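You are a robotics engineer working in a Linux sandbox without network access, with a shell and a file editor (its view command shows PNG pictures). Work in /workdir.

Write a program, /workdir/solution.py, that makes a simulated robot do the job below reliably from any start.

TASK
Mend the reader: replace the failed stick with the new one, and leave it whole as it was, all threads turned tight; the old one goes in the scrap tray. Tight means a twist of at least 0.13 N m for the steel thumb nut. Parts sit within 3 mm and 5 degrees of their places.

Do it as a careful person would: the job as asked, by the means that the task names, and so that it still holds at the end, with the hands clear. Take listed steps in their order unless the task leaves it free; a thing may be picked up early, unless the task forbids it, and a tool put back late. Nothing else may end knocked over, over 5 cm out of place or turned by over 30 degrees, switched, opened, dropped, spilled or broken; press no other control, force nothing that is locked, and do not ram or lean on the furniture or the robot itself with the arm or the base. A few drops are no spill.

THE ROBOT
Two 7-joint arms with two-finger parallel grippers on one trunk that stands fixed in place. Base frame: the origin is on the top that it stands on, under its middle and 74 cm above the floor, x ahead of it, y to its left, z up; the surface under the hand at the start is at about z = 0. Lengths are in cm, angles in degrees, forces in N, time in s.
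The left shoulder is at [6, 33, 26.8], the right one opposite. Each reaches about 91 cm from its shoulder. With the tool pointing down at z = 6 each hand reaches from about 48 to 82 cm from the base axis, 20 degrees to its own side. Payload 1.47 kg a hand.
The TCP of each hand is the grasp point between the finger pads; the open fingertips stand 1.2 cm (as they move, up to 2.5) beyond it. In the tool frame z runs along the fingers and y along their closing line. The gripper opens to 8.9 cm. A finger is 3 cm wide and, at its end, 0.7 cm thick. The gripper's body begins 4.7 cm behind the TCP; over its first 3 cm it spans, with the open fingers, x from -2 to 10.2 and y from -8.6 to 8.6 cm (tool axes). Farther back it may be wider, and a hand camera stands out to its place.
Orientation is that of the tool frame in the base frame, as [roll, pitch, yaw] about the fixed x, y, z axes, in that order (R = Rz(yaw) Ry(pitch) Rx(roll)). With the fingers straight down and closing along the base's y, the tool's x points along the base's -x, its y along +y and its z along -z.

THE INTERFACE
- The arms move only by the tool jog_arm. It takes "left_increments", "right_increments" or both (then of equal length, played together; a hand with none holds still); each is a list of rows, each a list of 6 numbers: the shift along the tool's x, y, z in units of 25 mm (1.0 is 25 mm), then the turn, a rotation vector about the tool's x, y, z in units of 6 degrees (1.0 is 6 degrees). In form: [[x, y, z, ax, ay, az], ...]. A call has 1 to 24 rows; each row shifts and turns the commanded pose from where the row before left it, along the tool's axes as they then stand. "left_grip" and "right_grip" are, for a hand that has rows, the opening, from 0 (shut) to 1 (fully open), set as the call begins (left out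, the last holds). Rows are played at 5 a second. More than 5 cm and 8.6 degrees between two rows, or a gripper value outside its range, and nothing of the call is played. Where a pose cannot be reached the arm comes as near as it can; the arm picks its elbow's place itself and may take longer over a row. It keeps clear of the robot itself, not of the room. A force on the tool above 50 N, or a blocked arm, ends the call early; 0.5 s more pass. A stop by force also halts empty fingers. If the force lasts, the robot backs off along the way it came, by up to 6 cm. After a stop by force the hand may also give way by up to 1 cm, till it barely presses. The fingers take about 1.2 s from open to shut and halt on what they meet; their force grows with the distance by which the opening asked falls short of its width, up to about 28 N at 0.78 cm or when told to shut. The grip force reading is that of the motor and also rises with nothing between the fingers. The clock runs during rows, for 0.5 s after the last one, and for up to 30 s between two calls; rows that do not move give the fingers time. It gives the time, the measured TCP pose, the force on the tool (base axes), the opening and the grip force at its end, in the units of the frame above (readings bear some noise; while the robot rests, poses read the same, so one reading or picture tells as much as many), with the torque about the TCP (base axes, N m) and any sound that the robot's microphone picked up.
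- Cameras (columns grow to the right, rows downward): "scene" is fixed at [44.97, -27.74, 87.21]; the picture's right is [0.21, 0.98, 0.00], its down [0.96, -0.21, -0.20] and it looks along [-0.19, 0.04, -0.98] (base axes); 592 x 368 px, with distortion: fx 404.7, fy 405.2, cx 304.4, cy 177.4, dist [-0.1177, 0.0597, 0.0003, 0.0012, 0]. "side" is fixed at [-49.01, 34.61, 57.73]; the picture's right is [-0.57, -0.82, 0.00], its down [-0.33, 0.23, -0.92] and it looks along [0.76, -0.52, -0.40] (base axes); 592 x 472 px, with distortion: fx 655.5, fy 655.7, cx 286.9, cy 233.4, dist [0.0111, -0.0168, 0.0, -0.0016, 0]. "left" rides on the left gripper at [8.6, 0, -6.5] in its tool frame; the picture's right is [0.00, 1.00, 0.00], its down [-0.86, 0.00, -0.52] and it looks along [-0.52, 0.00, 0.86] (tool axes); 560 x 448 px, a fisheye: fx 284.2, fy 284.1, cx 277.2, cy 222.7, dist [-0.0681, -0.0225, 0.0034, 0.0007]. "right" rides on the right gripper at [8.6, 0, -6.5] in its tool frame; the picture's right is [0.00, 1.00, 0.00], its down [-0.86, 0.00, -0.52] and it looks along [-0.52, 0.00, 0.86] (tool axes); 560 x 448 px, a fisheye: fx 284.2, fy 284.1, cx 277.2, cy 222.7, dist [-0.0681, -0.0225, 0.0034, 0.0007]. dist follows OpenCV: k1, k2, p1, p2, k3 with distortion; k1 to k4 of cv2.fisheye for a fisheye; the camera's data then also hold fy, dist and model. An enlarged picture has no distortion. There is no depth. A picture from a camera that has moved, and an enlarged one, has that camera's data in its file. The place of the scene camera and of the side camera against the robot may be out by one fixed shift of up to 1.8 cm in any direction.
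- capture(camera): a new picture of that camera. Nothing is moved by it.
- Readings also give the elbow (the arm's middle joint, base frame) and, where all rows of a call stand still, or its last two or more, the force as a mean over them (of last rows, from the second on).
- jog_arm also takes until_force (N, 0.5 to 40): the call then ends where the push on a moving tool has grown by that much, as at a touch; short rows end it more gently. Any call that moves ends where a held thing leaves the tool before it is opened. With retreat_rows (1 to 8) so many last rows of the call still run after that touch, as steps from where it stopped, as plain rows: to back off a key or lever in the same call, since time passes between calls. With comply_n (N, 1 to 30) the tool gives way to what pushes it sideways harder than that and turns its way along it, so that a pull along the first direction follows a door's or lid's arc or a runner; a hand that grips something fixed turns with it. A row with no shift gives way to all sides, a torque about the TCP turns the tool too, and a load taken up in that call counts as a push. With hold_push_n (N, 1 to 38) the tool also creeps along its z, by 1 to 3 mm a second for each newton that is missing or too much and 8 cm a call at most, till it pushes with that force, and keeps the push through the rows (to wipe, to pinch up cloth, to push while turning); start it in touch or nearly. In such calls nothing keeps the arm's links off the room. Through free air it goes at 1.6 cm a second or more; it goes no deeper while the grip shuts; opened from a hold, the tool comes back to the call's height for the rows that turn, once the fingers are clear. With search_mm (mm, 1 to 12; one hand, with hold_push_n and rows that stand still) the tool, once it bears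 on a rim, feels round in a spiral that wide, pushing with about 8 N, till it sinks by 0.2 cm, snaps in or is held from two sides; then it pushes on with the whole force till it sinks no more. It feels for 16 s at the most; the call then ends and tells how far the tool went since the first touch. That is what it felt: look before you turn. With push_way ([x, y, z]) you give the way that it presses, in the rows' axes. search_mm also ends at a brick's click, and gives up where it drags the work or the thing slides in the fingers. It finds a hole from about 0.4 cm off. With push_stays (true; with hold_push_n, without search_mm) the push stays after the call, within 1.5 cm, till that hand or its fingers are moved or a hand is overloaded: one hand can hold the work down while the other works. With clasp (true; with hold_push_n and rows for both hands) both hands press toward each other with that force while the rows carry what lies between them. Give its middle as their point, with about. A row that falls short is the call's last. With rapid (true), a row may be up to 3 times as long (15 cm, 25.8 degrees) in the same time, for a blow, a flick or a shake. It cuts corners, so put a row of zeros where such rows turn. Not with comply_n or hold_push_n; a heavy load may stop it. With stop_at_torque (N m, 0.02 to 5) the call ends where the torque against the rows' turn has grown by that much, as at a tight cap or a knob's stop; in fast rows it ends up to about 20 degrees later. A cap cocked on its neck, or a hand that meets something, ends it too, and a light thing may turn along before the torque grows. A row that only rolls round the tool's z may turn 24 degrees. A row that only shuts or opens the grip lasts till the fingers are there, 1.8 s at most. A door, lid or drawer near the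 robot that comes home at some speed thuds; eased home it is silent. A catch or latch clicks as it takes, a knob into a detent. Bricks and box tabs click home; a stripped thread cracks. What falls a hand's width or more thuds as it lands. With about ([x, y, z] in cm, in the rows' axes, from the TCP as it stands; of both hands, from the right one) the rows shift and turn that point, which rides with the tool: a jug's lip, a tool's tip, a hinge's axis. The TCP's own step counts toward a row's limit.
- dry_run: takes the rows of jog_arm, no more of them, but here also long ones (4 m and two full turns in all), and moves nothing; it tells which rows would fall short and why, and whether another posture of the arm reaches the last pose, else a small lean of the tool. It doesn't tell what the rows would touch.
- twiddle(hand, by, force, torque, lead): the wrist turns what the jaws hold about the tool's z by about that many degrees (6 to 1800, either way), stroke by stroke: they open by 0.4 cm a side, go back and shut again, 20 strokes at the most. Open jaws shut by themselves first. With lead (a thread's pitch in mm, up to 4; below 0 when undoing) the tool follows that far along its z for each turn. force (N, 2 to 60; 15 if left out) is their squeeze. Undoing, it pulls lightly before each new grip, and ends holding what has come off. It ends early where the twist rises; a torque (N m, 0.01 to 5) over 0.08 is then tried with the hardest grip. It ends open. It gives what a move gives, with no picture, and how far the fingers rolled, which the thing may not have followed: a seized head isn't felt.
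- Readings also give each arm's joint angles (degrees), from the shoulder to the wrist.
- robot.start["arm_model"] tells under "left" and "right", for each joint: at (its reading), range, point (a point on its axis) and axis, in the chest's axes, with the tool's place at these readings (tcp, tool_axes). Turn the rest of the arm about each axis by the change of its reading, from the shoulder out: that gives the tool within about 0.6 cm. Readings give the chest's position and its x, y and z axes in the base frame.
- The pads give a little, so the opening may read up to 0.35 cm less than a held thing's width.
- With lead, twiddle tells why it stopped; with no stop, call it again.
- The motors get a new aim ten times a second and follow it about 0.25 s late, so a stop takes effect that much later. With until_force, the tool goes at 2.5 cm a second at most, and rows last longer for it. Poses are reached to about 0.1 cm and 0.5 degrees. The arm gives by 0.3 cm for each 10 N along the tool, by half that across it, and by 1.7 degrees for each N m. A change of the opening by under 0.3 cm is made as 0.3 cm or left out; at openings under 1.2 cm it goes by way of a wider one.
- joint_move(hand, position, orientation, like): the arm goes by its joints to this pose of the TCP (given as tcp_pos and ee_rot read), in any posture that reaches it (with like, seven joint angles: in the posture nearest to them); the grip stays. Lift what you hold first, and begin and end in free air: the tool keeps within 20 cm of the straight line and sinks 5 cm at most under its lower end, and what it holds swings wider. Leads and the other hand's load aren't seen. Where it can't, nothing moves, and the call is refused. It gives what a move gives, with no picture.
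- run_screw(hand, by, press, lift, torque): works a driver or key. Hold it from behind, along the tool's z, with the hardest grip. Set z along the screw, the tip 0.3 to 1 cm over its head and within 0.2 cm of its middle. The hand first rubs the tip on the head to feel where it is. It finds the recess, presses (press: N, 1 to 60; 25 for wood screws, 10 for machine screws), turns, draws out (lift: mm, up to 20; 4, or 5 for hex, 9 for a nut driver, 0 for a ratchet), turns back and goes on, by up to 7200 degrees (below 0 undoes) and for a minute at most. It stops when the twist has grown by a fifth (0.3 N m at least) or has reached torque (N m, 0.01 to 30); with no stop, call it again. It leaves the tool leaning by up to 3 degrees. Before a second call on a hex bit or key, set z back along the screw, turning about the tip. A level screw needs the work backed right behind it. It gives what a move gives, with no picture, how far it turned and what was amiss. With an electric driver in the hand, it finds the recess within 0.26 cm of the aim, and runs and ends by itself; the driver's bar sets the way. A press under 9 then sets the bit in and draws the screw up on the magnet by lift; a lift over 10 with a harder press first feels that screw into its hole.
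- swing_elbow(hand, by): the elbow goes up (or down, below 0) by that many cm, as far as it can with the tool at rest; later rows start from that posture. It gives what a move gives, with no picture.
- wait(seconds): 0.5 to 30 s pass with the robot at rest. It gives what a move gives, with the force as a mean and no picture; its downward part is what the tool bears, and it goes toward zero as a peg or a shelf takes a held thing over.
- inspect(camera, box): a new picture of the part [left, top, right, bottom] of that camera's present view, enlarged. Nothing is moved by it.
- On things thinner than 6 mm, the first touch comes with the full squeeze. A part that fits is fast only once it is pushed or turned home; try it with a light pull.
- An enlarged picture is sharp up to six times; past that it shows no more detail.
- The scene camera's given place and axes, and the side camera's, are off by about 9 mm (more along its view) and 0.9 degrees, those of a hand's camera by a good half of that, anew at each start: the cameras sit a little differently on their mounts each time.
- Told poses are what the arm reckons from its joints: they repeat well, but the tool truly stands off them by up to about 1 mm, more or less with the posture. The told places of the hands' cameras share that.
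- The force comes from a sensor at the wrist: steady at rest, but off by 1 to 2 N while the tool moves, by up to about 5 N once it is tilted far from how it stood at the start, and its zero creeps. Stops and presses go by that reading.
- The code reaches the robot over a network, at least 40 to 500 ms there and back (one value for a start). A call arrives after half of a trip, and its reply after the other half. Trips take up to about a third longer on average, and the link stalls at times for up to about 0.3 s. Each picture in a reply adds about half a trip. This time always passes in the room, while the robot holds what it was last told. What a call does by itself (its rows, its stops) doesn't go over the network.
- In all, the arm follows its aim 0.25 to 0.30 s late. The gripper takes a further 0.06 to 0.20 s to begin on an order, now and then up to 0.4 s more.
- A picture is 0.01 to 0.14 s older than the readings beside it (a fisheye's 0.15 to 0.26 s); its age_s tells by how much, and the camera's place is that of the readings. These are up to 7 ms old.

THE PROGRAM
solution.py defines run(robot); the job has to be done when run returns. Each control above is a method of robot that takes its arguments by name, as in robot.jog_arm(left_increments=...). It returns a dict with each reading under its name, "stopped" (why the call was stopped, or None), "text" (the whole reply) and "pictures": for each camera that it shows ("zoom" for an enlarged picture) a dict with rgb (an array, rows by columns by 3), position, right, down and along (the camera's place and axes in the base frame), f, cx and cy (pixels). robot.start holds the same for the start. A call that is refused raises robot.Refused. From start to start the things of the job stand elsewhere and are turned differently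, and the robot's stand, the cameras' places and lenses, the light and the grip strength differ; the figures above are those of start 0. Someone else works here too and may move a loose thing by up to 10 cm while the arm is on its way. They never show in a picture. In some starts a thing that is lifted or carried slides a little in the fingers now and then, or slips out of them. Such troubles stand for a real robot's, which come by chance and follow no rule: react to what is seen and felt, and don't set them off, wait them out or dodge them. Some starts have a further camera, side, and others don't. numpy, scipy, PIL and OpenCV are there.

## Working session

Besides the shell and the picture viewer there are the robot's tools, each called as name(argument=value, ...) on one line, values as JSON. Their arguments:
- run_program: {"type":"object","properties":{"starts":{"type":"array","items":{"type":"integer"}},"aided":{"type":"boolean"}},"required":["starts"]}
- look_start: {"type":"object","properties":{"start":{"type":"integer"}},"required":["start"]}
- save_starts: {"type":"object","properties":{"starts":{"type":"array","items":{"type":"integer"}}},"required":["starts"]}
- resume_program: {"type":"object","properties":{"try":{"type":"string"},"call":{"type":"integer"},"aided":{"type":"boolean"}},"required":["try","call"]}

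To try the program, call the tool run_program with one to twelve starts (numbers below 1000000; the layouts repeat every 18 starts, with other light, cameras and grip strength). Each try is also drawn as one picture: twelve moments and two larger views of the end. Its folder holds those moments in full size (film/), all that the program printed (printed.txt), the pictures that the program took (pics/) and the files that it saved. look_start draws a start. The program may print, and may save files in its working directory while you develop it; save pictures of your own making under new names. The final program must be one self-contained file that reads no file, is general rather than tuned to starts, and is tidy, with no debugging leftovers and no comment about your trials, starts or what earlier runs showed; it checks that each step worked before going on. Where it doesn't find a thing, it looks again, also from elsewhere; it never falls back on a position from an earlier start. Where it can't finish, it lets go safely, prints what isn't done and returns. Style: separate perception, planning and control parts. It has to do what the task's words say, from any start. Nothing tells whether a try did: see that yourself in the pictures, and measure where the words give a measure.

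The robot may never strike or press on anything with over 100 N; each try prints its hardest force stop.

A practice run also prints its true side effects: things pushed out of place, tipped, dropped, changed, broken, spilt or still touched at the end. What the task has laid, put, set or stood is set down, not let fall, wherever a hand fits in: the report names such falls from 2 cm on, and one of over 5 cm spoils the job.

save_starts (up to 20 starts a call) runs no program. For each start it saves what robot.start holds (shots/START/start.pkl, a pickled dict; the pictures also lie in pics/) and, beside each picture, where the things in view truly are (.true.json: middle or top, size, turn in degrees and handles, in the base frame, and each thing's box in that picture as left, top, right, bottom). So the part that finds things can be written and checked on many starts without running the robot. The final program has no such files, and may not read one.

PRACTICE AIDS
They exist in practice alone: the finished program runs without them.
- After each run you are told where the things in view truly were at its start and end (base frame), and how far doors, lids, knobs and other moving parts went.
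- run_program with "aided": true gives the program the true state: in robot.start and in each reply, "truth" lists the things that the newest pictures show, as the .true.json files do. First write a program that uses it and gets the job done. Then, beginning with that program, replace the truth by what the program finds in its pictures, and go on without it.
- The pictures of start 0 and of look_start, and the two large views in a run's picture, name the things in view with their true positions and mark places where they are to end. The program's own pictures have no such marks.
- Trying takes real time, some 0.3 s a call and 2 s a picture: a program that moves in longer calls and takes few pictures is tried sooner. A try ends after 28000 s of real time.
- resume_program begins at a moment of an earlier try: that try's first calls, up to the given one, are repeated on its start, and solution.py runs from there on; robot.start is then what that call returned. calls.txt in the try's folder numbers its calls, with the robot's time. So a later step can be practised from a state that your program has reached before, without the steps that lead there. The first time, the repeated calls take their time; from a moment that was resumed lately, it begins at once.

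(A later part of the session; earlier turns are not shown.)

```bash
cd /workdir && cat src/40_arm*.py
```

```text
# ======================================================================================
# Control
# ======================================================================================

STILL, UP = np.zeros(6), np.array([0.0, 0.0, 1.0])


class Arm:
    """One arm with its gripper and camera.

    pose is where the tool is read to be.  aim is where it was told to be, which is what rows start from;
    the two differ by the arm's give while it is strained by a push or pull.
    """

    ROW_UNITS, FULL_OPENING = np.array([2.5, 2.5, 2.5, 6, 6, 6]), 8.9
    GIVE = 0.045    # cm for each N

    def __init__(self, robot, name, world, arms):
        self.robot, self.name, self.world, self.arms = robot, name, world, arms
        self.chain = Chain(robot.start["arm_model"][name], robot.start["chest position"])
        self.camera = Camera(robot, name, doubt=3.0)
        self.at_rest = self.strained = self.bumped = False
        self.asked_opening = self.FULL_OPENING
        self.dead_ends = []     # tool poses that it failed to get to
        self.read(robot.start)
        self.aim, self.free_force = self.pose, self.force
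        self.mount = inverse(self.pose) @ self.camera.first.pose

    def read(self, reply):
        self.pose = shift(*reply[f"{self.name}_tcp_pos"])
        self.pose[:3, :3] = Rotation.from_euler("xyz", reply[f"{self.name}_ee_rot"], degrees=True).as_matrix()
        self.joints = np.array(reply[f"{self.name}_joint angles"])
        self.force, self.torque = np.array(reply[f"{self.name}_force"]), np.array(reply[f"{self.name}_wrist_torque"])
        self.opening = reply[f"{self.name}_grip_width"]
        self.heard = reply.get("heard")
        self.world.put(self.name, self.pose)

    @property
    def load(self):
        """The name of the part in the fingers, if any."""
        return next(iter(self.world.riders(self.name)), None)

    def call(self, control, **arguments):
        try:
            reply = getattr(self.robot, control)(**arguments)
        except self.robot.Refused as refusal:
            raise Failure(f"the robot refused a move ({refusal})") from refusal
        for arm in self.arms.values():
            arm.read(reply)
            if reply["stopped"] and arm.strained:       # a stop gives both arms a new aim
                arm.aim = shift(*-self.GIVE * arm.push) @ arm.pose
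        return reply["stopped"]

    def jog(self, steps, opening=None, **options):
        """Plays steps along the tool's axes; gives the reason if they were cut short."""
        options[f"{self.name}_increments"] = (np.array(steps) / self.ROW_UNITS).tolist()
        if opening is not None:
            self.asked_opening = opening
            options[f"{self.name}_grip"] = float(np.clip(opening / self.FULL_OPENING, 0, 1))
        stopped = self.call("jog_arm", **options)
        self.track(functools.reduce(nudge, steps, self.aim), stopped)
        return stopped

    def track(self, aim, stopped):
        """Notes the aim after a move.  The tool stands a little off it by chance, so readings count in part."""
        if self.strained:
            self.aim = self.aim if stopped else aim
        elif not stopped and self.is_at(aim, 0.16, 0.8):
            self.aim = nudge(aim, 0.3 * between(aim, self.pose))
        else:
            self.aim = self.pose
        self.feel_load(stopped)

    def feel_load(self, stopped):
        """Raises Dropped if the fingers have closed where the load was."""
        name = self.load
        if name and stopped:
            self.call("wait", seconds=0.6)
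        if name and abs(self.opening - GRASPS[name].width) > 0.4:
            self.world.put(name, levelled(self.world.pose(name)))
            self.strained = False
            self.grip(GRASPS[name].opening)
            raise Dropped(f"the {name} slipped out of the fingers")

    def grip(self, opening):
        self.jog([STILL], opening)

    def glide(self, poses, pace=3.5, opening=None, **options):
        """Goes straight through the poses at so many cm a row; a pose given twice is a short halt."""
        steps, here = [], self.aim
        for pose in poses:
            distance, angle = apart(here, pose)
            count = int(max(distance / pace, angle / 7.5)) + 1
            way, rotation = (place_of(pose) - place_of(here)) / count, between(here, pose)[3:] / count
            for _ in range(count):
                steps.append(np.r_[way @ here[:3, :3], rotation])
                here = nudge(here, steps[-1])
        steps.append(STILL)
        for first in range(0, len(steps), 24):
            goal = functools.reduce(nudge, steps[first:first + 24], self.aim)
            stopped = self.jog(steps[first:first + 24], opening, **options)
            if stopped or not self.is_at(goal, 1.5, 5):
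                return stopped
        return None

    def is_at(self, pose, distance=0.6, angle=2.5):
        return bool(np.all(np.less(apart(self.pose, pose), (distance, angle))))

    def move(self, *poses, pace=3.5):
        """Goes through free air."""
        stopped = self.glide(poses, pace)
        if stopped:
            raise Failure(f"the {self.name} arm was stopped ({stopped})")
        if not self.is_at(poses[-1], 1.5, 5):
            self.dead_ends.append(poses[-1])
            raise Unreachable(f"the {self.name} arm falls short")

    def settle(self, pose):
        """Goes to a nearby pose and makes up for the small errors of the move."""
        for _ in range(3):
            if np.any(np.greater(apart(self.aim, pose), (0.035, 0.25))):
                self.move(pose, pace=1.5)

    def feel(self, pose, force, pace):
        """Goes toward a pose until it touches something; tells whether it did."""
        touched = self.glide([pose], pace, until_force=force) is not None
        if not touched and not self.is_at(pose, 0.25 + self.GIVE * force):
            self.dead_ends.append(pose)
        return touched

    def rise(self, height, pace=1.5):
        self.move(raised(self.aim, height), pace=pace)

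    @property
    def is_aloft(self):
        return self.pose[2, 3] > Planner.SAFE_HEIGHT - 2

    def jump(self, pose, posture):
        """Goes by the joints, which can change the arm's posture; tells whether the robot found a way."""
        if not self.is_aloft:   # such a move swings wide
            return False
        angles = Rotation.from_matrix(pose[:3, :3]).as_euler("xyz", degrees=True)
        try:
            stopped = self.call("joint_move", hand=self.name, position=place_of(pose).tolist(),
                                orientation=angles.tolist(), like=np.asarray(posture).tolist())
        except Failure:
            return False
        self.track(pose, stopped)
        return not stopped

    def step_along(self, way, length):
        return np.r_[length * way @ self.pose[:3, :3], 0, 0, 0]

    @property
    def push(self):
        """The force on the tool, less what was read when it was last known to be free."""
        return self.force - self.free_force

    def zero_force(self):
        self.free_force = self.force

    def urge(self, way, limit, travel):
        """Pushes or pulls bit by bit and gives way sideways; true once it clicks or has come so far with ease."""
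        start, bearing, self.strained = place_of(self.pose), self.push, True
        for _ in range(30):
            sideways = np.cross(way, np.cross(self.push - bearing, way))
            stopped = self.jog([self.step_along(way + sideways / 6, 0.07)] * 2 + [STILL])
            resistance = -self.push @ way
            if self.heard:
                return True
            if stopped or resistance > limit or (place_of(self.pose) - start) @ way > travel:
                return not stopped and resistance < 4
        return False

    def bear(self, force, until_click=False):
        """Leans on what it touches; true once the tool bears this force, or at a click that is awaited."""
        start, self.strained = place_of(self.pose), True
        for _ in range(16):
            surplus = self.push - force
            if np.linalg.norm(surplus) < 2.5 or (until_click and self.heard):
                return True
            step = self.step_along(unit(surplus), min(0.013 * np.linalg.norm(surplus), 0.14))
            if self.jog([step, step, STILL]) or np.linalg.norm(place_of(self.pose) - start) > 0.8:
                break
        return False

    def ease(self):
        """Takes the strain off the tool without moving it."""
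        self.glide([self.pose], 0.3)
        self.strained = False

    def wiggle(self):
        """Circles on what it touches, pressing lightly, so that a part finds its hole."""
        pressed, self.strained = raised(self.aim, -0.2), True
        rings = np.vstack([polygon(0, 0, radius, 8) for radius in (0.15, 0.26)])
        self.glide([pressed] + [shift(x, y) @ pressed for x, y in rings] + [pressed])
        self.ease()


class Mover:
    """Brings the hands from place to place."""

    def __init__(self, robot):
        self.world, self.floor = World(), Floor()
        self.arms = {}
        self.arms.update({hand: Arm(robot, hand, self.world, self.arms) for hand in HANDS})
        self.planner = Planner(self.arms, self.world, self.floor)

    def travel(self, arm, goal, then=None, swing=0.0):
        """Goes over all things to the goal, in a posture from which `then` can follow; true if it got there."""
        then = goal if then is None else then
        arm.at_rest = False
        for attempt in range(3):
            path, cost = self.planner.route(arm.name, goal, then, swing)
            station, posture, least = self.planner.approach(arm.name, then, swing)
            awkward = cost > least + self.planner.JUMP * (2 if arm.load else 1)
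            if attempt or awkward or self.planner.misfolded(arm.name, arm.joints):
                self.regroup(arm, station, posture)
                path, _ = self.planner.route(arm.name, goal, then, swing)
            if self.follow(arm, path):
                return True
            if arm.bumped:
                break
        arm.dead_ends.append(then)
        return False

    @staticmethod
    def follow(arm, path):
        arm.bumped = not arm.is_at(path[-1], 0.15, 0.6) and bool(arm.glide(path, 2.2 if arm.load else 3.5))
        if arm.bumped:
            arm.dead_ends.append(arm.pose)
        return not arm.bumped and arm.is_at(path[-1])

    def climb(self, arm):
        """Goes up over all things, whichever way is easiest; tells whether it got there."""
        for _ in range(4):
            station = self.planner.station(arm.name, arm.pose)
            goals = [station, lifted(arm.pose, station[2, 3])] + [station @ turn(z=roll) for roll in (-45, 45, -90, 90)]
            routes = [self.planner.route(arm.name, goal, goal) for goal in goals]
            path, _ = routes[np.argmin([cost + 0.4 * k for k, (_, cost) in enumerate(routes)])]
            if self.follow(arm, path) or arm.is_aloft:
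                return True
            arm.dead_ends.append(path[-1])
        return False

    def regroup(self, arm, station, posture):
        """Goes up, and by the joints to a posture high over the table."""
        if self.climb(arm) and not arm.jump(station, posture):
            arm.jump(*self.planner.approach(arm.name, arm.pose)[:2])
            if not arm.jump(station, posture):
                self.follow(arm, self.planner.route(arm.name, station, station)[0])
                arm.jump(station, posture)

    def rest(self, arm):
        if not arm.at_rest and not self.travel(arm, self.planner.rest_pose(arm.name)):
            raise Failure(f"the {arm.name} arm finds no way back")
        arm.at_rest = True

    def clear_view(self):
        for arm in self.arms.values():
            self.rest(arm)

    def use(self, hand):
        """Gets the other arm out of the way."""
        self.rest(self.arms[other_hand(hand)])
        return self.arms[hand]

    def hover_over(self, place, height, azimuths=range(0, 360, 45)):
        """Brings an empty hand over a place, upright if that is easy, its camera toward one of the azimuths.

        Gives its arm.
        """
        leans = [UPRIGHT] + [turn(z=side) @ turn(y=20) @ turn(z=-side) for side in range(0, 360, 60)]
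        tools = [shift(*place[:2]) @ lean @ shift(z=height) @ pointing_down(azimuth)
                 for lean in leans for azimuth in azimuths]
        extra = 5 * (np.arange(len(tools)) >= len(azimuths))
        for _ in range(3):
            empty = [hand for hand in HANDS if not self.arms[hand].load]
            hand, index = self.planner.choose_visit(tools, empty, extra=extra)
            if self.travel(self.use(hand), self.planner.cleared(hand, tools[index])):
                return self.arms[hand]
        raise Unreachable("no hand finds a way there")
```

```bash
cd /workdir && cat src/30_arms*.py && cat src/33_planner*.py
```

```text
# ======================================================================================
# Planning
# ======================================================================================

# The robot as spheres.  Arm: (joint, {joint: cm along its axis}, radius).  Others: (x, y, z, radius).
COLUMN = [(0, {0: -24}, 6.3), (0, {0: -19.8}, 6.3), (0, {0: -13.8}, 5.5), (0, {0: -7.3}, 5.6)]
UPPER_ARM = [(0, {}, 5.3), (0, {1: 7.5}, 5.3), (0, {1: 7.5, 2: 10}, 5.3), (0, {2: 12}, 5.3), (0, {2: 20}, 5.0)]
FOREARM = [(2, {}, 5.0), (3, {}, 5.0), (3, {3: -6.5}, 5.0), (4, {4: -34, 3: -5}, 5.0), (4, {4: -29}, 5.0),
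           (4, {4: -22}, 4.7), (4, {4: -15}, 4.7), (4, {4: -8, 5: -5}, 4.0)]
WRIST = [(4, {5: -6.5}, 4.5), (4, {}, 4.7), (6, {6: -9}, 4.5), (6, {6: -3}, 4.3)]
HAND = np.array([(0, 0, -11, 5.3), (0, 0, -7, 5.2), (0, 5.5, -4.8, 1.6), (0, -5.5, -4.8, 1.6), (0, 0, 0.3, 2.8),
                 (9.3, 0, -8.6, 2.6), (-4.5, 0, -10.6, 2.4)])
MAST = np.array([(0, 0, 4, 5.5), (4.5, 0, 9.3, 3.5), (-7, 0, 9.3, 4.5)]
                + [(-0.22 * (z - 10), 0, z, 2.8) for z in range(12, 66, 5)] + [(-12, 0, 74, 12)])
HAND_BODY = np.unique(np.vstack([box_edges(box, 2.5) for box in hand_boxes(4.0)[4:-1]]), axis=0)


def gaps(first, second):
    """The least gap between two sets of spheres (..., n, 4) and (..., m, 4)."""
    first, second = first[..., :, None, :], second[..., None, :, :]
    between_middles = np.linalg.norm(first[..., :3] - second[..., :3], axis=-1)
    return (between_middles - first[..., 3] - second[..., 3]).min((-1, -2))


def tightness(room, enough, none):
    """A cost that is 0 with enough room, 1 with none, and grows on from there."""
    return np.maximum((enough - room) / (enough - none), 0) ** 2


class Chain:
    """An arm's kinematics, for many postures (n, 7) at once."""

    def __init__(self, model, chest):
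        self.at, (self.low, self.high) = np.array(model["at"]), np.array(model["range"]).T
        self.points = np.array(model["point"]) + chest
        self.axes = unit(np.array(model["axis"]))
        self.side = np.sign(self.axes[0, 2])    # one arm is the other's mirror image
        self.tool = shift(*(np.array(model["tcp"]) + chest))
        self.tool[:3, :3] = Rotation.from_matrix(np.transpose(model["tool_axes"])).as_matrix()
        self.shoulder = self.points[0]

    def forward(self, joints):
        """The tool poses, and a point and an axis for each joint."""
        pose = np.tile(np.eye(4), (len(joints), 1, 1))
        points, axes = [], []
        for point, axis, angles in zip(self.points, self.axes, np.radians(joints - self.at).T):
            points.append(pose[:, :3, :3] @ point + pose[:, :3, 3])
            axes.append(pose[:, :3, :3] @ axis)
            cross = np.cross(np.eye(3), axis)
            link = np.tile(np.eye(4), (len(joints), 1, 1))
            link[:, :3, :3] += np.multiply.outer(np.sin(angles), cross)
            link[:, :3, :3] += np.multiply.outer(1 - np.cos(angles), cross @ cross)
            link[:, :3, 3] = point - link[:, :3, :3] @ point
            pose = pose @ link
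        return pose @ self.tool, np.stack(points, 1), np.stack(axes, 1)

    @staticmethod
    def jacobian(tools, points, axes):
        return np.concatenate([np.cross(axes, tools[:, None, :3, 3] - points) / 25, axes], 2).transpose(0, 2, 1)

    def solve(self, joints, goals, steps, free=False):
        """Moves the postures toward the goals; also gives how far they miss, in cm.

        free: the joints may pass their limits on the way, as when a posture is sought afresh.
        """
        for step in range(steps + 1):
            tools, points, axes = self.forward(joints)
            turns = Rotation.from_matrix(goals[:, :3, :3] @ tools[:, :3, :3].transpose(0, 2, 1)).as_rotvec()
            errors = np.c_[(goals[:, :3, 3] - tools[:, :3, 3]) / 25, turns]
            if step == steps:
                return joints, 25 * np.linalg.norm(errors, axis=1)
            rates = self.jacobian(tools, points, axes)
            if not free:
                rates = rates * ramp(np.minimum(joints - self.low, self.high - joints), -3, 12)[:, None] ** 0.5
            square = rates @ rates.transpose(0, 2, 1) + 1e-3 * np.eye(6)
            change = np.degrees(rates.transpose(0, 2, 1) @ np.linalg.solve(square, errors[..., None]))[..., 0]
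            joints = joints + change * np.minimum(1, 35 / (np.abs(change).max(1, keepdims=True) + 1e-9))
            joints = wrap(joints - 2) + 2 if free else np.clip(joints, self.low, self.high)

    def seeds(self, goals, count, random):
        """Postures, elbow up, from which to seek each goal: (goals, count, 7)."""
        bearing = np.degrees(np.arctan2(*(goals[:, 1::-1, 3] - self.shoulder[1::-1]).T))
        seeds = random.uniform([-50, -30, -70, 60, -175, -40, -175], [50, 60, 70, 165, 175, 110, 175],
                               (len(goals), count, 7))
        seeds[:, ::2, 4] /= 4
        seeds[..., 0] += self.side * bearing[:, None]
        return seeds

    def spheres(self, tools, points, axes):
        arm = [np.c_[points[:, joint] + sum(self.side * length * axes[:, k] for k, length in along.items()),
                     np.full(len(tools), radius)] for joint, along, radius in COLUMN + UPPER_ARM + FOREARM + WRIST]
        hand = [np.c_[tools[:, :3, :3] @ sphere[:3] + tools[:, :3, 3], np.full(len(tools), sphere[3])]
                for sphere in HAND]
        return np.stack(arm + hand, 1)

    def body(self, joints):
        return self.spheres(*self.forward(np.array([joints], float)))[0]


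def sweeps(shoulder, starts, goals, count):
    """Paths from starts to goals that arc about the shoulder: (2, n, count, 4, 4).

    The first set spins the tool the shorter way against the arm, the second the other way.
    """
    def polar(poses):
        x, y = (poses[:, :2, 3] - shoulder[:2]).T
        return np.c_[np.hypot(x, y), np.degrees(np.arctan2(y, x)), poses[:, 2, 3]]

    def heading(poses):
        return np.degrees(np.arctan2(poses[:, 1, 0], poses[:, 0, 0]))

    def about_z(angles):
        return Rotation.from_rotvec(np.outer(np.radians(angles), [0, 0, 1]))

    first, change = polar(starts), polar(goals) - polar(starts)
    short = wrap(heading(goals) - heading(starts) - change[:, 1])
    begin, end = Rotation.from_matrix(starts[:, :3, :3]), Rotation.from_matrix(goals[:, :3, :3])
    lean = ((about_z(change[:, 1] + short) * begin).inv() * end).as_rotvec()
    paths = np.tile(np.eye(4), (2, len(starts), count, 1, 1))
    for k, share in enumerate(np.linspace(0, 1, count)):
        radius, bearing, z = (first + share * change).T
        paths[:, :, k, :3, 3] = np.c_[shoulder[0] + radius * np.cos(np.radians(bearing)),
                                      shoulder[1] + radius * np.sin(np.radians(bearing)), z]
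        for way, spin in enumerate((short, short - np.where(short > 0, 360, -360))):
            rotation = about_z(share * (change[:, 1] + spin)) * begin * Rotation.from_rotvec(share * lean)
            paths[way, :, k, :3, :3] = rotation.as_matrix()
    return paths


def lifted(poses, height):
    """The poses, raised to this height where they are lower."""
    poses = np.array(poses)
    poses[..., 2, 3] = np.maximum(poses[..., 2, 3], height)
    return poses


def folds(joints):
    """Which way the wrist is folded in each posture: 1 the usual way, -1 flipped."""
    return np.where((joints[..., 5] < 0) & (np.abs(joints[..., 4]) > 90), -1, 1)


def hand_gap(first, first_opening, second, second_opening):
    """The least distance between two hands, near enough."""
    def one_way(pose, opening, other, other_opening):
        points = carry(inverse(other) @ pose, hand_points(opening))
        return min(Solid.box(*box).distance(points).min() for box in hand_boxes(other_opening))

    return min(one_way(first, first_opening, second, second_opening),
               one_way(second, second_opening, first, first_opening))


class Planner:
    """Chooses hands, postures and paths.  A cost under 2 is easy, one over 10 is not to be tried."""

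    JUMP, IMPOSSIBLE = 3.0, 25.0    # the costs of a move by joints, and beyond which nothing is tried
    SAFE_HEIGHT = 34.0              # over everything on the table
    STRAY_HEIGHT = 2.4              # of a loose thing that may have been moved unseen
    SHYNESS = 2.0                   # the robot keeps an arm so far from the other one

    def __init__(self, arms, world, floor):
        self.arms, self.world, self.floor = arms, world, floor
        self.random = np.random.default_rng(0)
        self.ground = self.wide_ground = None
        self.fold = 0
        self.refresh()
        self.resting = {hand: arms[hand].chain.body(self.postures(hand, [self.rest_pose(hand)], MAST)[0][0])
                        for hand in HANDS}

    def refresh(self):
        terrain = self.floor.terrain(self.world)
        self.ground, self.wide_ground = self.floor.grid.grown(terrain, 0.8), self.floor.grid.grown(terrain, 4)

    @contextlib.contextmanager
    def folded(self, fold):
        """Plans for a wrist that is folded this way; 0 leaves it free."""
        self.fold = fold
        try:
            yield
        finally:
            self.fold = 0

    def fold_for(self, hand):
        """The fold that the wrist must have, if any.  With a load in the hand it can't flip."""
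        arm = self.arms[hand]
        return folds(arm.joints) if arm.load else self.fold

    def misfolded(self, hand, joints):
        return folds(joints) * self.fold_for(hand) < 0

    def rest_pose(self, hand):
        """Behind the shoulder, and so far out that the elbow leans away from the table."""
        chain = self.arms[hand].chain
        return shift(*chain.shoulder[:2], self.SAFE_HEIGHT) @ turn(z=-150 * chain.side) @ shift(52) @ pointing_down(0)

    def obstacles(self, hand, other_at_rest=True):
        other = self.arms[other_hand(hand)]
        body = self.resting[other.name] if other_at_rest else other.chain.body(other.joints)
        return np.vstack([MAST, body[:-len(HAND)] + [0, 0, 0, self.SHYNESS], body[-len(HAND):]])

    def load_spheres(self, hand, tools):
        """Spheres along what the hand carries, for each tool pose."""
        middles = [carry(self.world.offset(name), (share * SHAPES[name].radius, 0, 1))
                   for name in self.world.riders(hand) for share in (-0.8, -0.4, 0.4, 0.8)]
        middles = np.einsum("nij,pj->npi", tools[:, :3, :3], np.reshape(middles, (-1, 3))) + tools[:, None, :3, 3]
        return np.insert(middles, 3, 2.2, 2)

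    def cost(self, hand, joints, obstacles, swing=0.0):
        """How awkward each posture is; swing is the roll that the wrist must have to spare."""
        chain, grid = self.arms[hand].chain, self.floor.grid
        tools, points, axes = chain.forward(joints)
        room = np.minimum(joints - chain.low, chain.high - joints)
        room[:, 6] -= swing
        rates = chain.jacobian(tools, points, axes)
        agility = np.sqrt(np.abs(np.linalg.eigvalsh(rates @ rates.transpose(0, 2, 1))[:, 0]))
        spheres = chain.spheres(tools, points, axes)
        trunk, moving = np.split(spheres, [len(COLUMN + UPPER_ARM)], 1)
        limb = moving[:, :-len(HAND)]
        body = np.einsum("nij,pj->npi", tools[:, :3, :3], HAND_BODY) + tools[:, None, :3, 3]
        over_ground = np.minimum((limb[..., 2] - limb[..., 3] - grid.read(self.wide_ground, limb)).min(1),
                                 (body[..., 2] - grid.read(self.ground, body)).min(1))
        dead_ends = sum(ramp(np.linalg.norm((tools - pose)[:, :3] * [5, 0, 10, 1], axis=(1, 2)), 5, 0)
                        for pose in self.arms[hand].dead_ends)
        spheres = np.concatenate([spheres, self.load_spheres(hand, tools)], 1)
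        gap = np.minimum(gaps(spheres[:, len(COLUMN):], obstacles),
                         gaps(spheres[:, len(COLUMN + UPPER_ARM + FOREARM):], trunk) - 1)
        flipping = 5 * ramp(np.abs(joints[:, 4]), 70, 120) + 4 * ramp(joints[:, 5], 18, -6)
        return (2 * tightness(room, 20, 3).sum(1) + 10 * tightness(room, 4, 0).sum(1) + 10 * dead_ends
                + 2 * tightness(agility, 0.25, 0.08) + 2 * tightness(joints[:, 3], 72, 45)
                + 4 * tightness(gap, 4, 0) + 20 * ramp(gap, -0.5, -2.5)
                + 3 * tightness(over_ground, 2, -1)
                + 0.4 * (joints[:, 2] / 90) ** 2 + 6 * ramp(np.abs(joints[:, 2]), 90, 130)
                + (flipping / 2 if self.fold_for(hand) < 0 else flipping))

    def postures(self, hand, goals, obstacles, swing=0.0, count=20):
        """The best posture for each goal, and its cost."""
        chain, goals = self.arms[hand].chain, np.array(goals)
        seeds = chain.seeds(goals, count, self.random).reshape(-1, 7)
        joints, misses = chain.solve(seeds, np.repeat(goals, count, 0), 14, free=True)
        unfit = ramp(misses, 0.2, 1) + self.misfolded(hand, joints)
        costs = (self.cost(hand, joints, obstacles, swing) + 100 * unfit).reshape(-1, count)
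        best = costs.argmin(1)
        return joints.reshape(-1, count, 7)[np.arange(len(goals)), best], costs.min(1)

    def ease_of(self, tools):
        """The cost of each tool pose for the hand that reaches it better."""
        self.refresh()
        return np.min([self.postures(hand, tools, self.obstacles(hand))[1] for hand in HANDS], 0)

    def follow(self, hand, joints, paths, obstacles, swing=0.0):
        """The cost of following each path (n, count, 4, 4) from each posture, and the postures at the end."""
        chain, worst = self.arms[hand].chain, np.zeros(len(joints))
        begin = self.cost(hand, joints, obstacles)
        for k in range(paths.shape[1]):
            joints, misses = chain.solve(joints, paths[:, k], 3)
            on_the_way = 0.6 * (self.cost(hand, joints, obstacles) - begin) + 100 * ramp(misses, 0.5, 1.5)
            worst = np.maximum(worst, on_the_way)
        return np.maximum(worst, self.cost(hand, joints, obstacles, swing)), joints

    def onward(self, hand, joints, starts, goals, swing=0.0):
        """The cost of going on from each start, in that posture, to its goal, over the low things."""
        paths = sweeps(self.arms[hand].chain.shoulder, lifted(starts, 10), lifted(goals, 10), 10)
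        paths = np.concatenate([paths, np.broadcast_to(goals[:, None], (2, len(goals), 1, 4, 4))], 2)
        costs, _ = self.follow(hand, np.tile(joints, (2, 1)), np.concatenate(paths), self.obstacles(hand), swing)
        return costs.reshape(2, -1).min(0)

    def choose_visit(self, tools, hands=HANDS, swing=0.0, goals=(), goal_swing=0.0, extra=0.0):
        """The hand and the index of the best of these tool poses.

        goals: for each tool pose, the tool poses one of which has to be reached next, with their costs.
        The way there is worked out only for those that promise best, a steep goal counting as hard.
        """
        self.refresh()
        tools, choices = np.array(tools), []
        foreseen = [np.min(costs + 5 * ramp(poses[:, 2, 2], -0.75, -0.35)) for poses, costs in goals] or 0.0
        for hand in hands:
            arm = self.arms[hand]
            joints, costs = self.postures(hand, tools, self.obstacles(hand), swing)
            costs = costs + extra + 0.6 * ramp(np.abs(joints - arm.joints).max(1), 30, 180)
            costs += 0.8 * (arm.at_rest and not self.arms[other_hand(hand)].at_rest)
            for rank, index in enumerate(np.argsort(costs + foreseen)[:18]):
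                if rank >= 6 and min(choices)[0] < self.IMPOSSIBLE:
                    break
                later = 0.0
                if goals and costs[index] < self.IMPOSSIBLE:
                    later = self.goal_costs(hand, joints[index], tools[index], *goals[index], goal_swing).min()
                choices.append((costs[index] + later, hand, index))
        cost, hand, index = min(choices)
        if cost > self.IMPOSSIBLE:
            raise Unreachable("no hand reaches there")
        return hand, index

    def choose_pick(self, tools, **needs):
        """Chooses like that for a hand that is to carry something on; also gives the fold that its wrist needs."""
        with contextlib.suppress(Unreachable), self.folded(1):
            return *self.choose_visit(tools, **needs), 1
        with self.folded(-1):
            return *self.choose_visit(tools, **needs), -1

    def goal_costs(self, hand, joints, start, goals, extra, swing):
        count = len(goals)
        costs = self.onward(hand, np.tile(joints, (count, 1)), np.tile(start, (count, 1, 1)), goals, swing)
        if (costs + extra).min() > np.min(extra) + 2 * self.JUMP:
            costs = np.minimum(costs, self.postures(hand, goals, self.obstacles(hand), swing)[1] + 2 * self.JUMP)
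        return costs + extra

    def choose_goal(self, hand, goals, extra=0.0, swing=0.0):
        """The index of the tool pose that this hand goes on to best."""
        self.refresh()
        arm = self.arms[hand]
        costs = self.goal_costs(hand, arm.joints, arm.pose, np.array(goals), extra, swing)
        if costs.min() > self.IMPOSSIBLE:
            raise Unreachable(f"the {hand} hand doesn't reach there")
        return costs.argmin()

    def choose_pair(self, holds, works):
        """The holding hand and the indices of the best pair among two lists of (pose, opening, cost)."""
        self.refresh()
        postures = {}
        for hand in HANDS:
            chain, fixed = self.arms[hand].chain, self.obstacles(hand)[:len(MAST) + len(COLUMN) + 1]
            for role, options in (("hold", holds), ("work", works)):
                joints, costs = self.postures(hand, [option[0] for option in options], fixed)
                postures[hand, role] = chain.spheres(*chain.forward(joints)), costs + [o[2] for o in options]
        ranked = []
        for hand in HANDS:
            (first, first_costs), (second, second_costs) = postures[hand, "hold"], postures[other_hand(hand), "work"]
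            limb = -len(HAND)
            room = np.minimum(gaps(first[:, None, :limb], second[None]), gaps(first[:, None], second[None, :, :limb]))
            costs = first_costs[:, None] + second_costs[None] + 4 * tightness(room - self.SHYNESS, 3, -1)
            ranked += [(cost, hand, *pair) for pair, cost in np.ndenumerate(costs)]
        best = (self.IMPOSSIBLE,)
        for cost, hand, hold, work in sorted(ranked):
            if cost >= best[0]:
                break
            gap = hand_gap(*holds[hold][:2], *works[work][:2])
            best = min(best, (cost + 6 * tightness(gap, 1.8, 0.7), hand, hold, work))
        if len(best) == 1:
            raise Failure("the hands can't work there together")
        return best[1:]

    def calibration_poses(self, hand, reader):
        """Five tool poses over the reader, spread in roll and place, that the hand reaches with ease."""
        self.refresh()
        outward = place_of(reader)[:2] - self.arms[hand].chain.shoulder[:2]
        reach = np.linalg.norm(outward)
        middle = place_of(reader)[:2] + outward / reach * np.clip(np.clip(reach, 34, 60) - reach, -8, 8)
        pattern = [shift(y=y) @ pointing_down(roll) for roll, y in ((-60, 0), (-10, 6), (0, 0), (10, -6), (60, 0))]
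        bearing = np.degrees(np.arctan2(outward[1], outward[0]))
        sets = np.array([[flat(*middle, 14, bearing + azimuth) @ pose for pose in pattern] for azimuth in (0, -45, 45)])
        costs = self.postures(hand, np.concatenate(sets), self.obstacles(hand))[1].reshape(len(sets), -1)
        return sets[(costs.max(1) + [0, 0.5, 0.5]).argmin()]

    def clear_height(self, hand, path):
        """The tool height at which the hand and its load pass over all things along the path."""
        points = [hand_points(self.arms[hand].opening)]
        for name in self.world.riders(hand):
            points.append(carry(self.world.offset(name), np.vstack([SHAPES[name].points, SHAPES[name].corners()])))
        points = np.einsum("nij,pj->npi", path[:, :3, :3], np.vstack(points))
        ground = np.maximum(self.floor.grid.read(self.ground, points + path[:, None, :3, 3]), self.STRAY_HEIGHT)
        return (ground - points[..., 2]).max() + 1.0

    def cleared(self, hand, pose):
        """A tool pose, raised as far as the things under it need."""
        return lifted(pose, self.clear_height(hand, pose[None]))

    def station(self, hand, pose):
        """An upright tool pose high over this one, at an easy distance from the shoulder."""
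        shoulder = self.arms[hand].chain.shoulder[:2]
        outward = pose[:2, 3] - shoulder
        place = shoulder + unit(outward) * np.clip(np.linalg.norm(outward), 30, 48)
        return shift(*place, self.SAFE_HEIGHT) @ pointing_down(yaw_of(pose))

    def approach(self, hand, goal, swing=0.0):
        """The station over a goal, the posture there that leads to the goal's best, and the cost of that."""
        obstacles, station = self.obstacles(hand, other_at_rest=False), self.station(hand, goal)
        posture, cost = self.postures(hand, [goal], obstacles, swing, count=60)
        way_up = sweeps(self.arms[hand].chain.shoulder, goal[None], station[None], 16)[0]
        return station, self.follow(hand, posture, way_up, obstacles)[1][0], cost[0]

    def route(self, hand, goal, then, swing=0.0):
        """The best path to the goal after which the pose `then` can follow, and its cost."""
        self.refresh()
        arm, shoulder = self.arms[hand], self.arms[hand].chain.shoulder
        arcs = []
        for way, direct in enumerate(sweeps(shoulder, arm.pose[None], goal[None], 50)[:, 0]):
            least = self.clear_height(hand, direct)
            arcs += [sweeps(shoulder, lifted([arm.pose], height), lifted([goal], height), 37)[way, 0]
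                     for height in (least, least + 10, self.SAFE_HEIGHT + 8)]
        paths = np.array([[*arc[::2], (arc[-1] + goal) / 2, goal, then] for arc in arcs])
        costs, _ = self.follow(hand, np.tile(arm.joints, (len(paths), 1)), paths,
                               self.obstacles(hand, other_at_rest=False), swing)
        costs += np.tile([0, 0.7, 1.4], 2) + np.repeat([0, 0.5], 3)
        arc = arcs[costs.argmin()]
        length, angle = np.sum([apart(*pair) for pair in zip(arc, arc[1:])], 0)
        rows = max(length / 3.2, angle / 7)
        arc = arc[::next((skip for skip in (36, 18, 12, 9, 6, 4, 3, 2) if 36 / skip >= rows), 1)]
        return [arc[0], *arc, arc[-1], goal], costs.min() + 8 * ramp(length, 60, 100)
```

```bash
cd /workdir && cat src/46_handler*.py
```

```text
class Handler(Scout):
    """Takes parts, carries them and sets them down."""

    HOVER, LOAD_HOVER = 4.5, 3.0    # how far over its work a hand stops to look, empty and with a load
    TRIES = ((0, 0), (0, 0.1), (0, -0.1), (0.12, 0), (-0.12, 0))

    def __init__(self, robot):
        super().__init__(robot)
        self.half_turns = collections.Counter()     # how often running each part was laid down unrighted

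    def goals(self, places, grasp):
        """The tool poses that put a part, held like this, in each place, and their costs."""
        tools = np.array([self.world.at(place) for place in places]) @ grasp
        drops = [0.4 if place.parent in NUTS else 0.05 if place.parent else 1.15 for place in places]
        return tools, [place.cost for place in places] + table_costs(tools, drops)

    def ways_to_hold(self, name):
        """The grasps of a part where it is: (spin of the part, grasp, cost)."""
        world = self.world
        if name in self.fallen:
            return fallen_grasps(name, world.pose(name), world.solids(without=[name]), self.planner.random)
        free_yaw = not SHAPES[name].repeat and world.root(name) != "reader"
        return [(turn(z=yaw), *grasp) for yaw in range(0, 360, 30 if free_yaw else 360) for grasp in grasps_of(name)]

    def reach_for(self, name, places=(), swing=0.0, place_swing=0.0):
        """Brings an open hand over a part and measures it; gives the arm and the grasp.

        places: where the part may have to go next.
        """
        world = self.world
        for _ in range(5):
            options = self.ways_to_hold(name)
            hand, index, fold = self.planner.choose_pick(
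                [world.pose(name) @ spin @ grasp for spin, grasp, _ in options], swing=swing,
                goals=[self.goals(places, grasp) for _, grasp, _ in options if places], goal_swing=place_swing,
                extra=np.array([cost for _, _, cost in options]))
            spin, grasp, _ = options[index]
            world.put(name, world.offset(name) @ spin, world.parent(name))
            arm, tool = self.use(hand), world.pose(name) @ grasp
            arm.grip(GRASPS[name].opening)
            focus = world.pose(name) if world.root(name) == "reader" else None
            with self.planner.folded(fold):
                arrived = self.travel(arm, raised(tool, self.HOVER), tool, swing)
            if arrived and self.locate(arm, name, focus):
                return arm, grasp
        raise Unreachable(f"no hand gets over the {name}")

    def come_down(self, arm, tool, way=UP):
        """Brings the fingers round a part, from that side; tells whether they got there freely."""
        above = shift(*2.4 * unit(way - way @ tool[:3, 1] * tool[:3, 1])) @ tool
        if not arm.feel(above, 6, 0.5) and arm.is_at(above):
            arm.settle(above)
            arm.zero_force()
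            if arm.is_at(tool, 0.12 if arm.feel(tool, 5, 0.4) else 0.25):
                return True
        arm.dead_ends.append(tool)
        return False

    def close_on(self, arm, grasp):
        """Shuts the fingers hard; tells whether they hold something of the grasp's width."""
        arm.grip(grasp.width - 1)
        return abs(arm.opening - grasp.width) < 0.25

    def attach(self, arm, name, tool):
        """Notes that the fingers shut on the part at this tool pose, which centred and squared it."""
        held = inverse(tool) @ self.world.pose(name)
        square = turn(y=np.degrees(np.arctan2(held[0, 2], held[2, 2]))) @ turn(z=0 if held[1, 1] > 0 else 180)
        self.world.put(name, shift(held[0, 3], 0, held[2, 3]) @ square, arm.name)

    def release(self, arm, place):
        name, topples = arm.load, place.parent is None and lean_of(place.offset) < 85
        self.world.put(name, levelled(place.offset) if topples else place.offset, place.parent)
        self.fallen.pop(name, None)
        self.half_turns[name] = 0 if place.parent or topples else self.half_turns[name] + 1
        arm.grip(GRASPS[name].opening)
        arm.rise(self.HOVER)

    def lift(self, arm, name):
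        """Lifts what the fingers have shut on; puts it back and tells so if the reader comes along."""
        tool, parent, offset = arm.pose, self.world.parent(name), self.world.offset(name)
        self.attach(arm, name, tool)
        arm.feel(raised(tool, 2.2), 9, 0.25)
        if arm.push[2] > -4:
            return True
        arm.feel(tool, 8, 0.3)
        self.world.put(name, offset, parent)
        return False

    def take(self, name, places, place_swing=0.0):
        """Picks a part up; gives the arm that has it."""
        catches = misses = 0
        for _ in range(4):
            arm, grasp = self.reach_for(name, places, place_swing=place_swing)
            is_down = self.come_down(arm, self.world.pose(name) @ grasp)
            gripped = is_down and self.close_on(arm, GRASPS[name])
            if gripped and self.lift(arm, name):
                return arm
            arm.grip(GRASPS[name].opening)
            arm.rise(self.HOVER)
            catches, misses = catches + gripped, misses + (is_down and not gripped)
            if catches == 2:
                raise Failure(f"the {name} is caught")
            if misses == 2 and self.world.root(name) != "reader":
                raise Dropped(f"the fingers missed the {name}")
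        raise Unreachable(f"the {name} could not be picked up")

    def beside(self, arm, tool):
        """A tool pose to one side of this one, from which the camera sees past a long load."""
        offsets = np.array(list(itertools.product((0, -5, 5), (-7, 7))))
        sides = [self.planner.cleared(arm.name, lifted(tool @ shift(*offset), tool[2, 3])) for offset in offsets]
        return sides[self.planner.choose_goal(arm.name, sides, np.abs(offsets[:, 0]) / 3)]

    def carry_to(self, arm, places, swing=0.0):
        """Carries the load over one of its places, measures both and gives that place."""
        world, name = self.world, arm.load
        for _ in range(5):
            tools, costs = self.goals(places, inverse(world.offset(name)))
            index = self.planner.choose_goal(arm.name, tools, costs, swing)
            place, hover = places[index], raised(tools[index], self.LOAD_HOVER)
            hides_place = place.parent and SHAPES[name].radius > 6
            focus = world.at(place) if place.parent == "reader" and not hides_place else None
            arrived = self.travel(arm, self.beside(arm, hover) if hides_place else hover, tools[index], swing)
            if arrived and (place.parent is None or self.locate(arm, place.parent, focus)):
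                self.check_load(arm)
                hover = raised(self.tool_for(arm, world.at(place)), self.LOAD_HOVER)
                if not hides_place or self.follow(arm, self.planner.route(arm.name, hover, hover)[0]):
                    return place
        raise Unreachable(f"the hand does not get over the place for the {name}")

    def check_load(self, arm):
        """Measures how the load sits in the fingers, in which it may have slid or swung."""
        wider = [(STILL, (0.4, 0.08, 0.3, 0, 5, 0), 1.03), (STILL, (1.2, 0, 0.8, 0, 18, 0), 1.13)]
        if SHAPES[arm.load].repeat:     # its many like edges can lead one wide search astray
            wider += [((x, 0, 0, 0, pitch, 0), (0.4, 0.08, 0.4, 0, 6, 0), 1.13)
                      for x in (-0.5, 0.5) for pitch in (-14, 0, 14)]
        if not self.refit(arm, arm.load, (0.12, 0.06, 0.1, 0, 2, 0), *wider):
            self.shed(arm)

    def shed(self, arm):
        """Lowers a load, however it hangs in the fingers, until the bare table bears it, and lets it go."""
        name, spots = arm.load, self.parking.places(arm.load)
        places = [Place(None, spot.offset @ rest, spot.cost) for spot in spots for rest in RESTS[name]]
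        tools, costs = self.goals(places, inverse(self.world.offset(name)))
        index = self.planner.choose_goal(arm.name, tools, costs)
        arm.rise(0.6 * SHAPES[name].radius)
        if not self.travel(arm, lifted(tools[index], arm.pose[2, 3]), tools[index]):
            raise Unreachable(f"the hand does not get over a place for the {name}")
        arm.feel(raised(tools[index], -0.8), 6, 0.3)
        self.release(arm, places[index])
        raise Dropped(f"the {name} had to be put down as it hung in the fingers")

    def tool_for(self, arm, pose):
        return pose @ inverse(self.world.offset(arm.load))

    def height_over(self, arm, pose):
        return self.world.pose(arm.load)[2, 3] - pose[2, 3]

    def set_down(self, arm, pose):
        """Lowers the load to this pose, or until the fingers touch just short of it; tells whether it went."""
        droop = -carry(self.tool_for(arm, pose), finger_points(arm.opening))[:, 2].min()
        pose = raised(pose, max(droop, 0))
        tool = self.tool_for(arm, pose)
        arm.settle(raised(tool, self.height_over(arm, pose)))
        touched = arm.feel(raised(tool, 0.5), 5, 0.4) or arm.feel(raised(tool, -0.8), 3.5, 0.1)
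        return touched and self.height_over(arm, pose) < 0.35 + 0.05 * SHAPES[arm.load].radius

    def thread_on(self, arm, pose, depth):
        """Starts the load on studs or in a hole that it meets so far above this pose."""
        for x, y in self.TRIES:
            tool = self.tool_for(arm, pose @ shift(x, y))
            arm.move(raised(tool, self.height_over(arm, pose)), raised(tool, depth + 0.35), pace=1.5)
            arm.settle(raised(tool, depth + 0.35))
            arm.zero_force()
            for wiggled in (False, True):
                if wiggled:
                    arm.wiggle()
                arm.feel(raised(arm.aim, depth - 0.5 - self.height_over(arm, pose)), 4.5, 0.09)
                if self.height_over(arm, pose) < depth - 0.3:
                    return True
            arm.rise(0.5)
        return False

    def slide_on(self, arm, pose, depth):
        """Starts the load like that and lowers it all the way; tells whether it is down."""
        if not self.thread_on(arm, pose, depth):
            return False
        arm.feel(raised(arm.aim, -self.height_over(arm, pose) - 0.1), 7, 0.12)
        return self.height_over(arm, pose) < 0.18

    def put_aside(self, arm, pose):
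        """Lowers the load to one of its refuges; tells whether it went."""
        if arm.load != "plug" or lean_of(pose) > 45:
            return self.set_down(arm, pose)
        self.slide_on(arm, pose, PIN_LENGTH)
        return self.height_over(arm, pose) < PIN_LENGTH - 0.3

    def refuges(self, name):
        """Where a part can wait.  The plug can't stand on its pin, so it is stood in the bore of a nut."""
        if name == "plug":
            places = [Place(nut, flat(0, 0, NUT_HEIGHT, yaw)) for nut in NUTS for yaw in range(0, 360, 45)]
        else:
            places = self.parking.places(name)
        if name not in self.fallen or name not in RIGHTINGS:
            return places
        leans = {way * lean: cost for lean, cost in RIGHTINGS[name].topples.items() for way in (-1, 1)}
        if name in NUTS and self.world.parent(name) in HANDS:   # one held upside down is put down as it is
            leans[180] = 4
        places += [Place(None, place.offset @ aslant(name, lean), place.cost + cost)
                   for place in places[:25] for lean, cost in leans.items()]
        return places + self.halfway_places(name)

    def halfway_places(self, name):
        """Where a part that this grasp can't right is laid so that the next one, a steep one, can."""
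        spots = [place.offset for place in self.parking.places(name, 40)]
        steep = shift(-1.3 - 0.6 * SHAPES[name].radius, 0, 2.6) @ pointing_down(0, -60)
        costs = self.planner.ease_of([spot @ steep for spot in spots])
        costs = (costs - costs.min()) / 2 + 4 * min(self.half_turns[name], 2)
        return [Place(None, spots[k] @ aslant(name, -lean) @ turn(z=spin), costs[k] + cost)
                for k in np.argsort(costs)[:12] for lean, cost in RIGHTINGS[name].halfway.items() for spin in (0, 180)]

    def drag(self, name):
        """Draws a loose part that no hand can take out into the open, with shut fingers on its top."""
        self.map_round(name)
        world, planner, pose = self.world, self.planner, self.world.pose(name)
        top = [*carry(pose, (0, 0, SHAPES[name].face / 2))[:2], carry(pose, SHAPES[name].corners())[:, 2].max()]
        options = top_presses(top, (15, 30), world.solids(without=[name]))
        if not options:
            raise Failure(f"the fingers can't get at the {name} at all")
        tools, _, extra = map(np.array, zip(*options))
        shifts, costs = self.parking.drags(name)
        costs += np.min([planner.ease_of(shifts @ shift(*top[:2], 3) @ pointing_down(yaw_of(pose) + azimuth))
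                         for azimuth in (0, 180)], 0)
        hand, index = planner.choose_visit(tools, goals=[(shifts @ tool, costs) for tool in tools], extra=extra)
        arm = self.use(hand)
        arm.grip(2.5)
        if self.travel(arm, raised(tools[index], self.HOVER), tools[index]) and self.locate(arm, name):
            tool = shift(*place_of(world.pose(name)) - place_of(pose)) @ tools[index]
            way = shifts[planner.choose_goal(hand, shifts @ tool, costs)]
            arm.grip(0)
            if not arm.feel(raised(tool, 0.8), 6, 0.5) and arm.feel(raised(tool, -0.5), 3, 0.1):
                arm.glide([way @ arm.aim], 0.4, hold_push_n=5, push_way=(-UP @ tool[:3, :3]).tolist())
                world.move(name, way @ world.pose(name))
            arm.rise(self.HOVER)
            arm.grip(GRASPS[name].opening)
            if self.parking.in_tray(name):      # which may have come along
                self.locate(arm, "tray")
            self.find_fallen(name)

    def move_part(self, name, places, lower, swing=0.0):
        """One try to put a part, which a hand may have already, in one of its places."""
        arm = self.arms.get(self.world.parent(name)) or self.take(name, places, swing)
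        place = self.carry_to(arm, places, swing)
        if lower(arm, self.world.at(place)):
            self.release(arm, place)
            return self.confirm(arm, name)
        arm.rise(2.5)
        if place.parent is None:
            self.floor.block(carry(place.offset, SHAPES[name].corners()))
        return False

    def transfer(self, name, places=None, lower=None, swing=0.0):
        """Puts a part in one of its places, or aside if none is given.

        A part that fell, that no hand brings there in one go or that won't go in twice is first put aside,
        and one that can't even be put aside is first shed or dragged.
        lower: brings an arm's load down to a pose and tells whether it went.
        """
        detour, stuck, misses = False, False, 0
        for _ in range(12):
            aside = places is None or detour or name in self.fallen
            try:
                if stuck:
                    stuck = detour = False
                    if self.world.parent(name) in HANDS:
                        self.shed(self.arms[self.world.parent(name)])
                    self.drag(name)
                elif aside:
                    detour = not self.move_part(name, self.refuges(name), self.put_aside)
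                    if places is None and not detour:
                        return
                elif self.move_part(name, places, lower, swing):
                    return
                else:
                    misses += 1
                    detour = misses % 2 == 0
            except Dropped as drop:
                print(f"Trouble: {drop}; looking for it.")
                self.find_fallen(name)
            except Unreachable as trouble:
                print(f"Trouble: {trouble}; trying another way.")
                detour, stuck = True, aside and self.world.parent(name) in (None, *HANDS)
        raise Failure(f"the {name} does not go into its place")

    def confirm(self, arm, name):
        """Looks whether a part that was let go stands in its place; if not, it counts as fallen."""
        world = self.world
        place = Place(world.parent(name), world.offset(name))
        if place.parent in ("reader", "tray"):
            self.locate(arm, name, world.pose(name) if place.parent == "reader" else None)
        limits = (0.35, 4) if place.parent == "reader" else (1.0, 8)
        spans = (0.5, 0.3, 0.2, 0, 2, 0) if "stick" in name else (0.5, 0.5, 0, 0, 0, 3 * bool(SHAPES[name].repeat))
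        upright = lean_of(world.pose(name)) < 45
        if not (upright and self.refit(arm, name, spans) and near(name, world.at(place), world.pose(name), *limits)):
            self.find_fallen(name)
            if not (upright and near(name, world.at(place), world.pose(name), *limits)):
                return False
            self.fallen.pop(name, None)
            world.put(name, inverse(world.at(Place(place.parent, UPRIGHT))) @ world.pose(name), place.parent)
        if place.parent and SHAPES[name].repeat < 360:      # it is centred by its bore or pin
            world.put(name, place.offset, place.parent)
        return True
```

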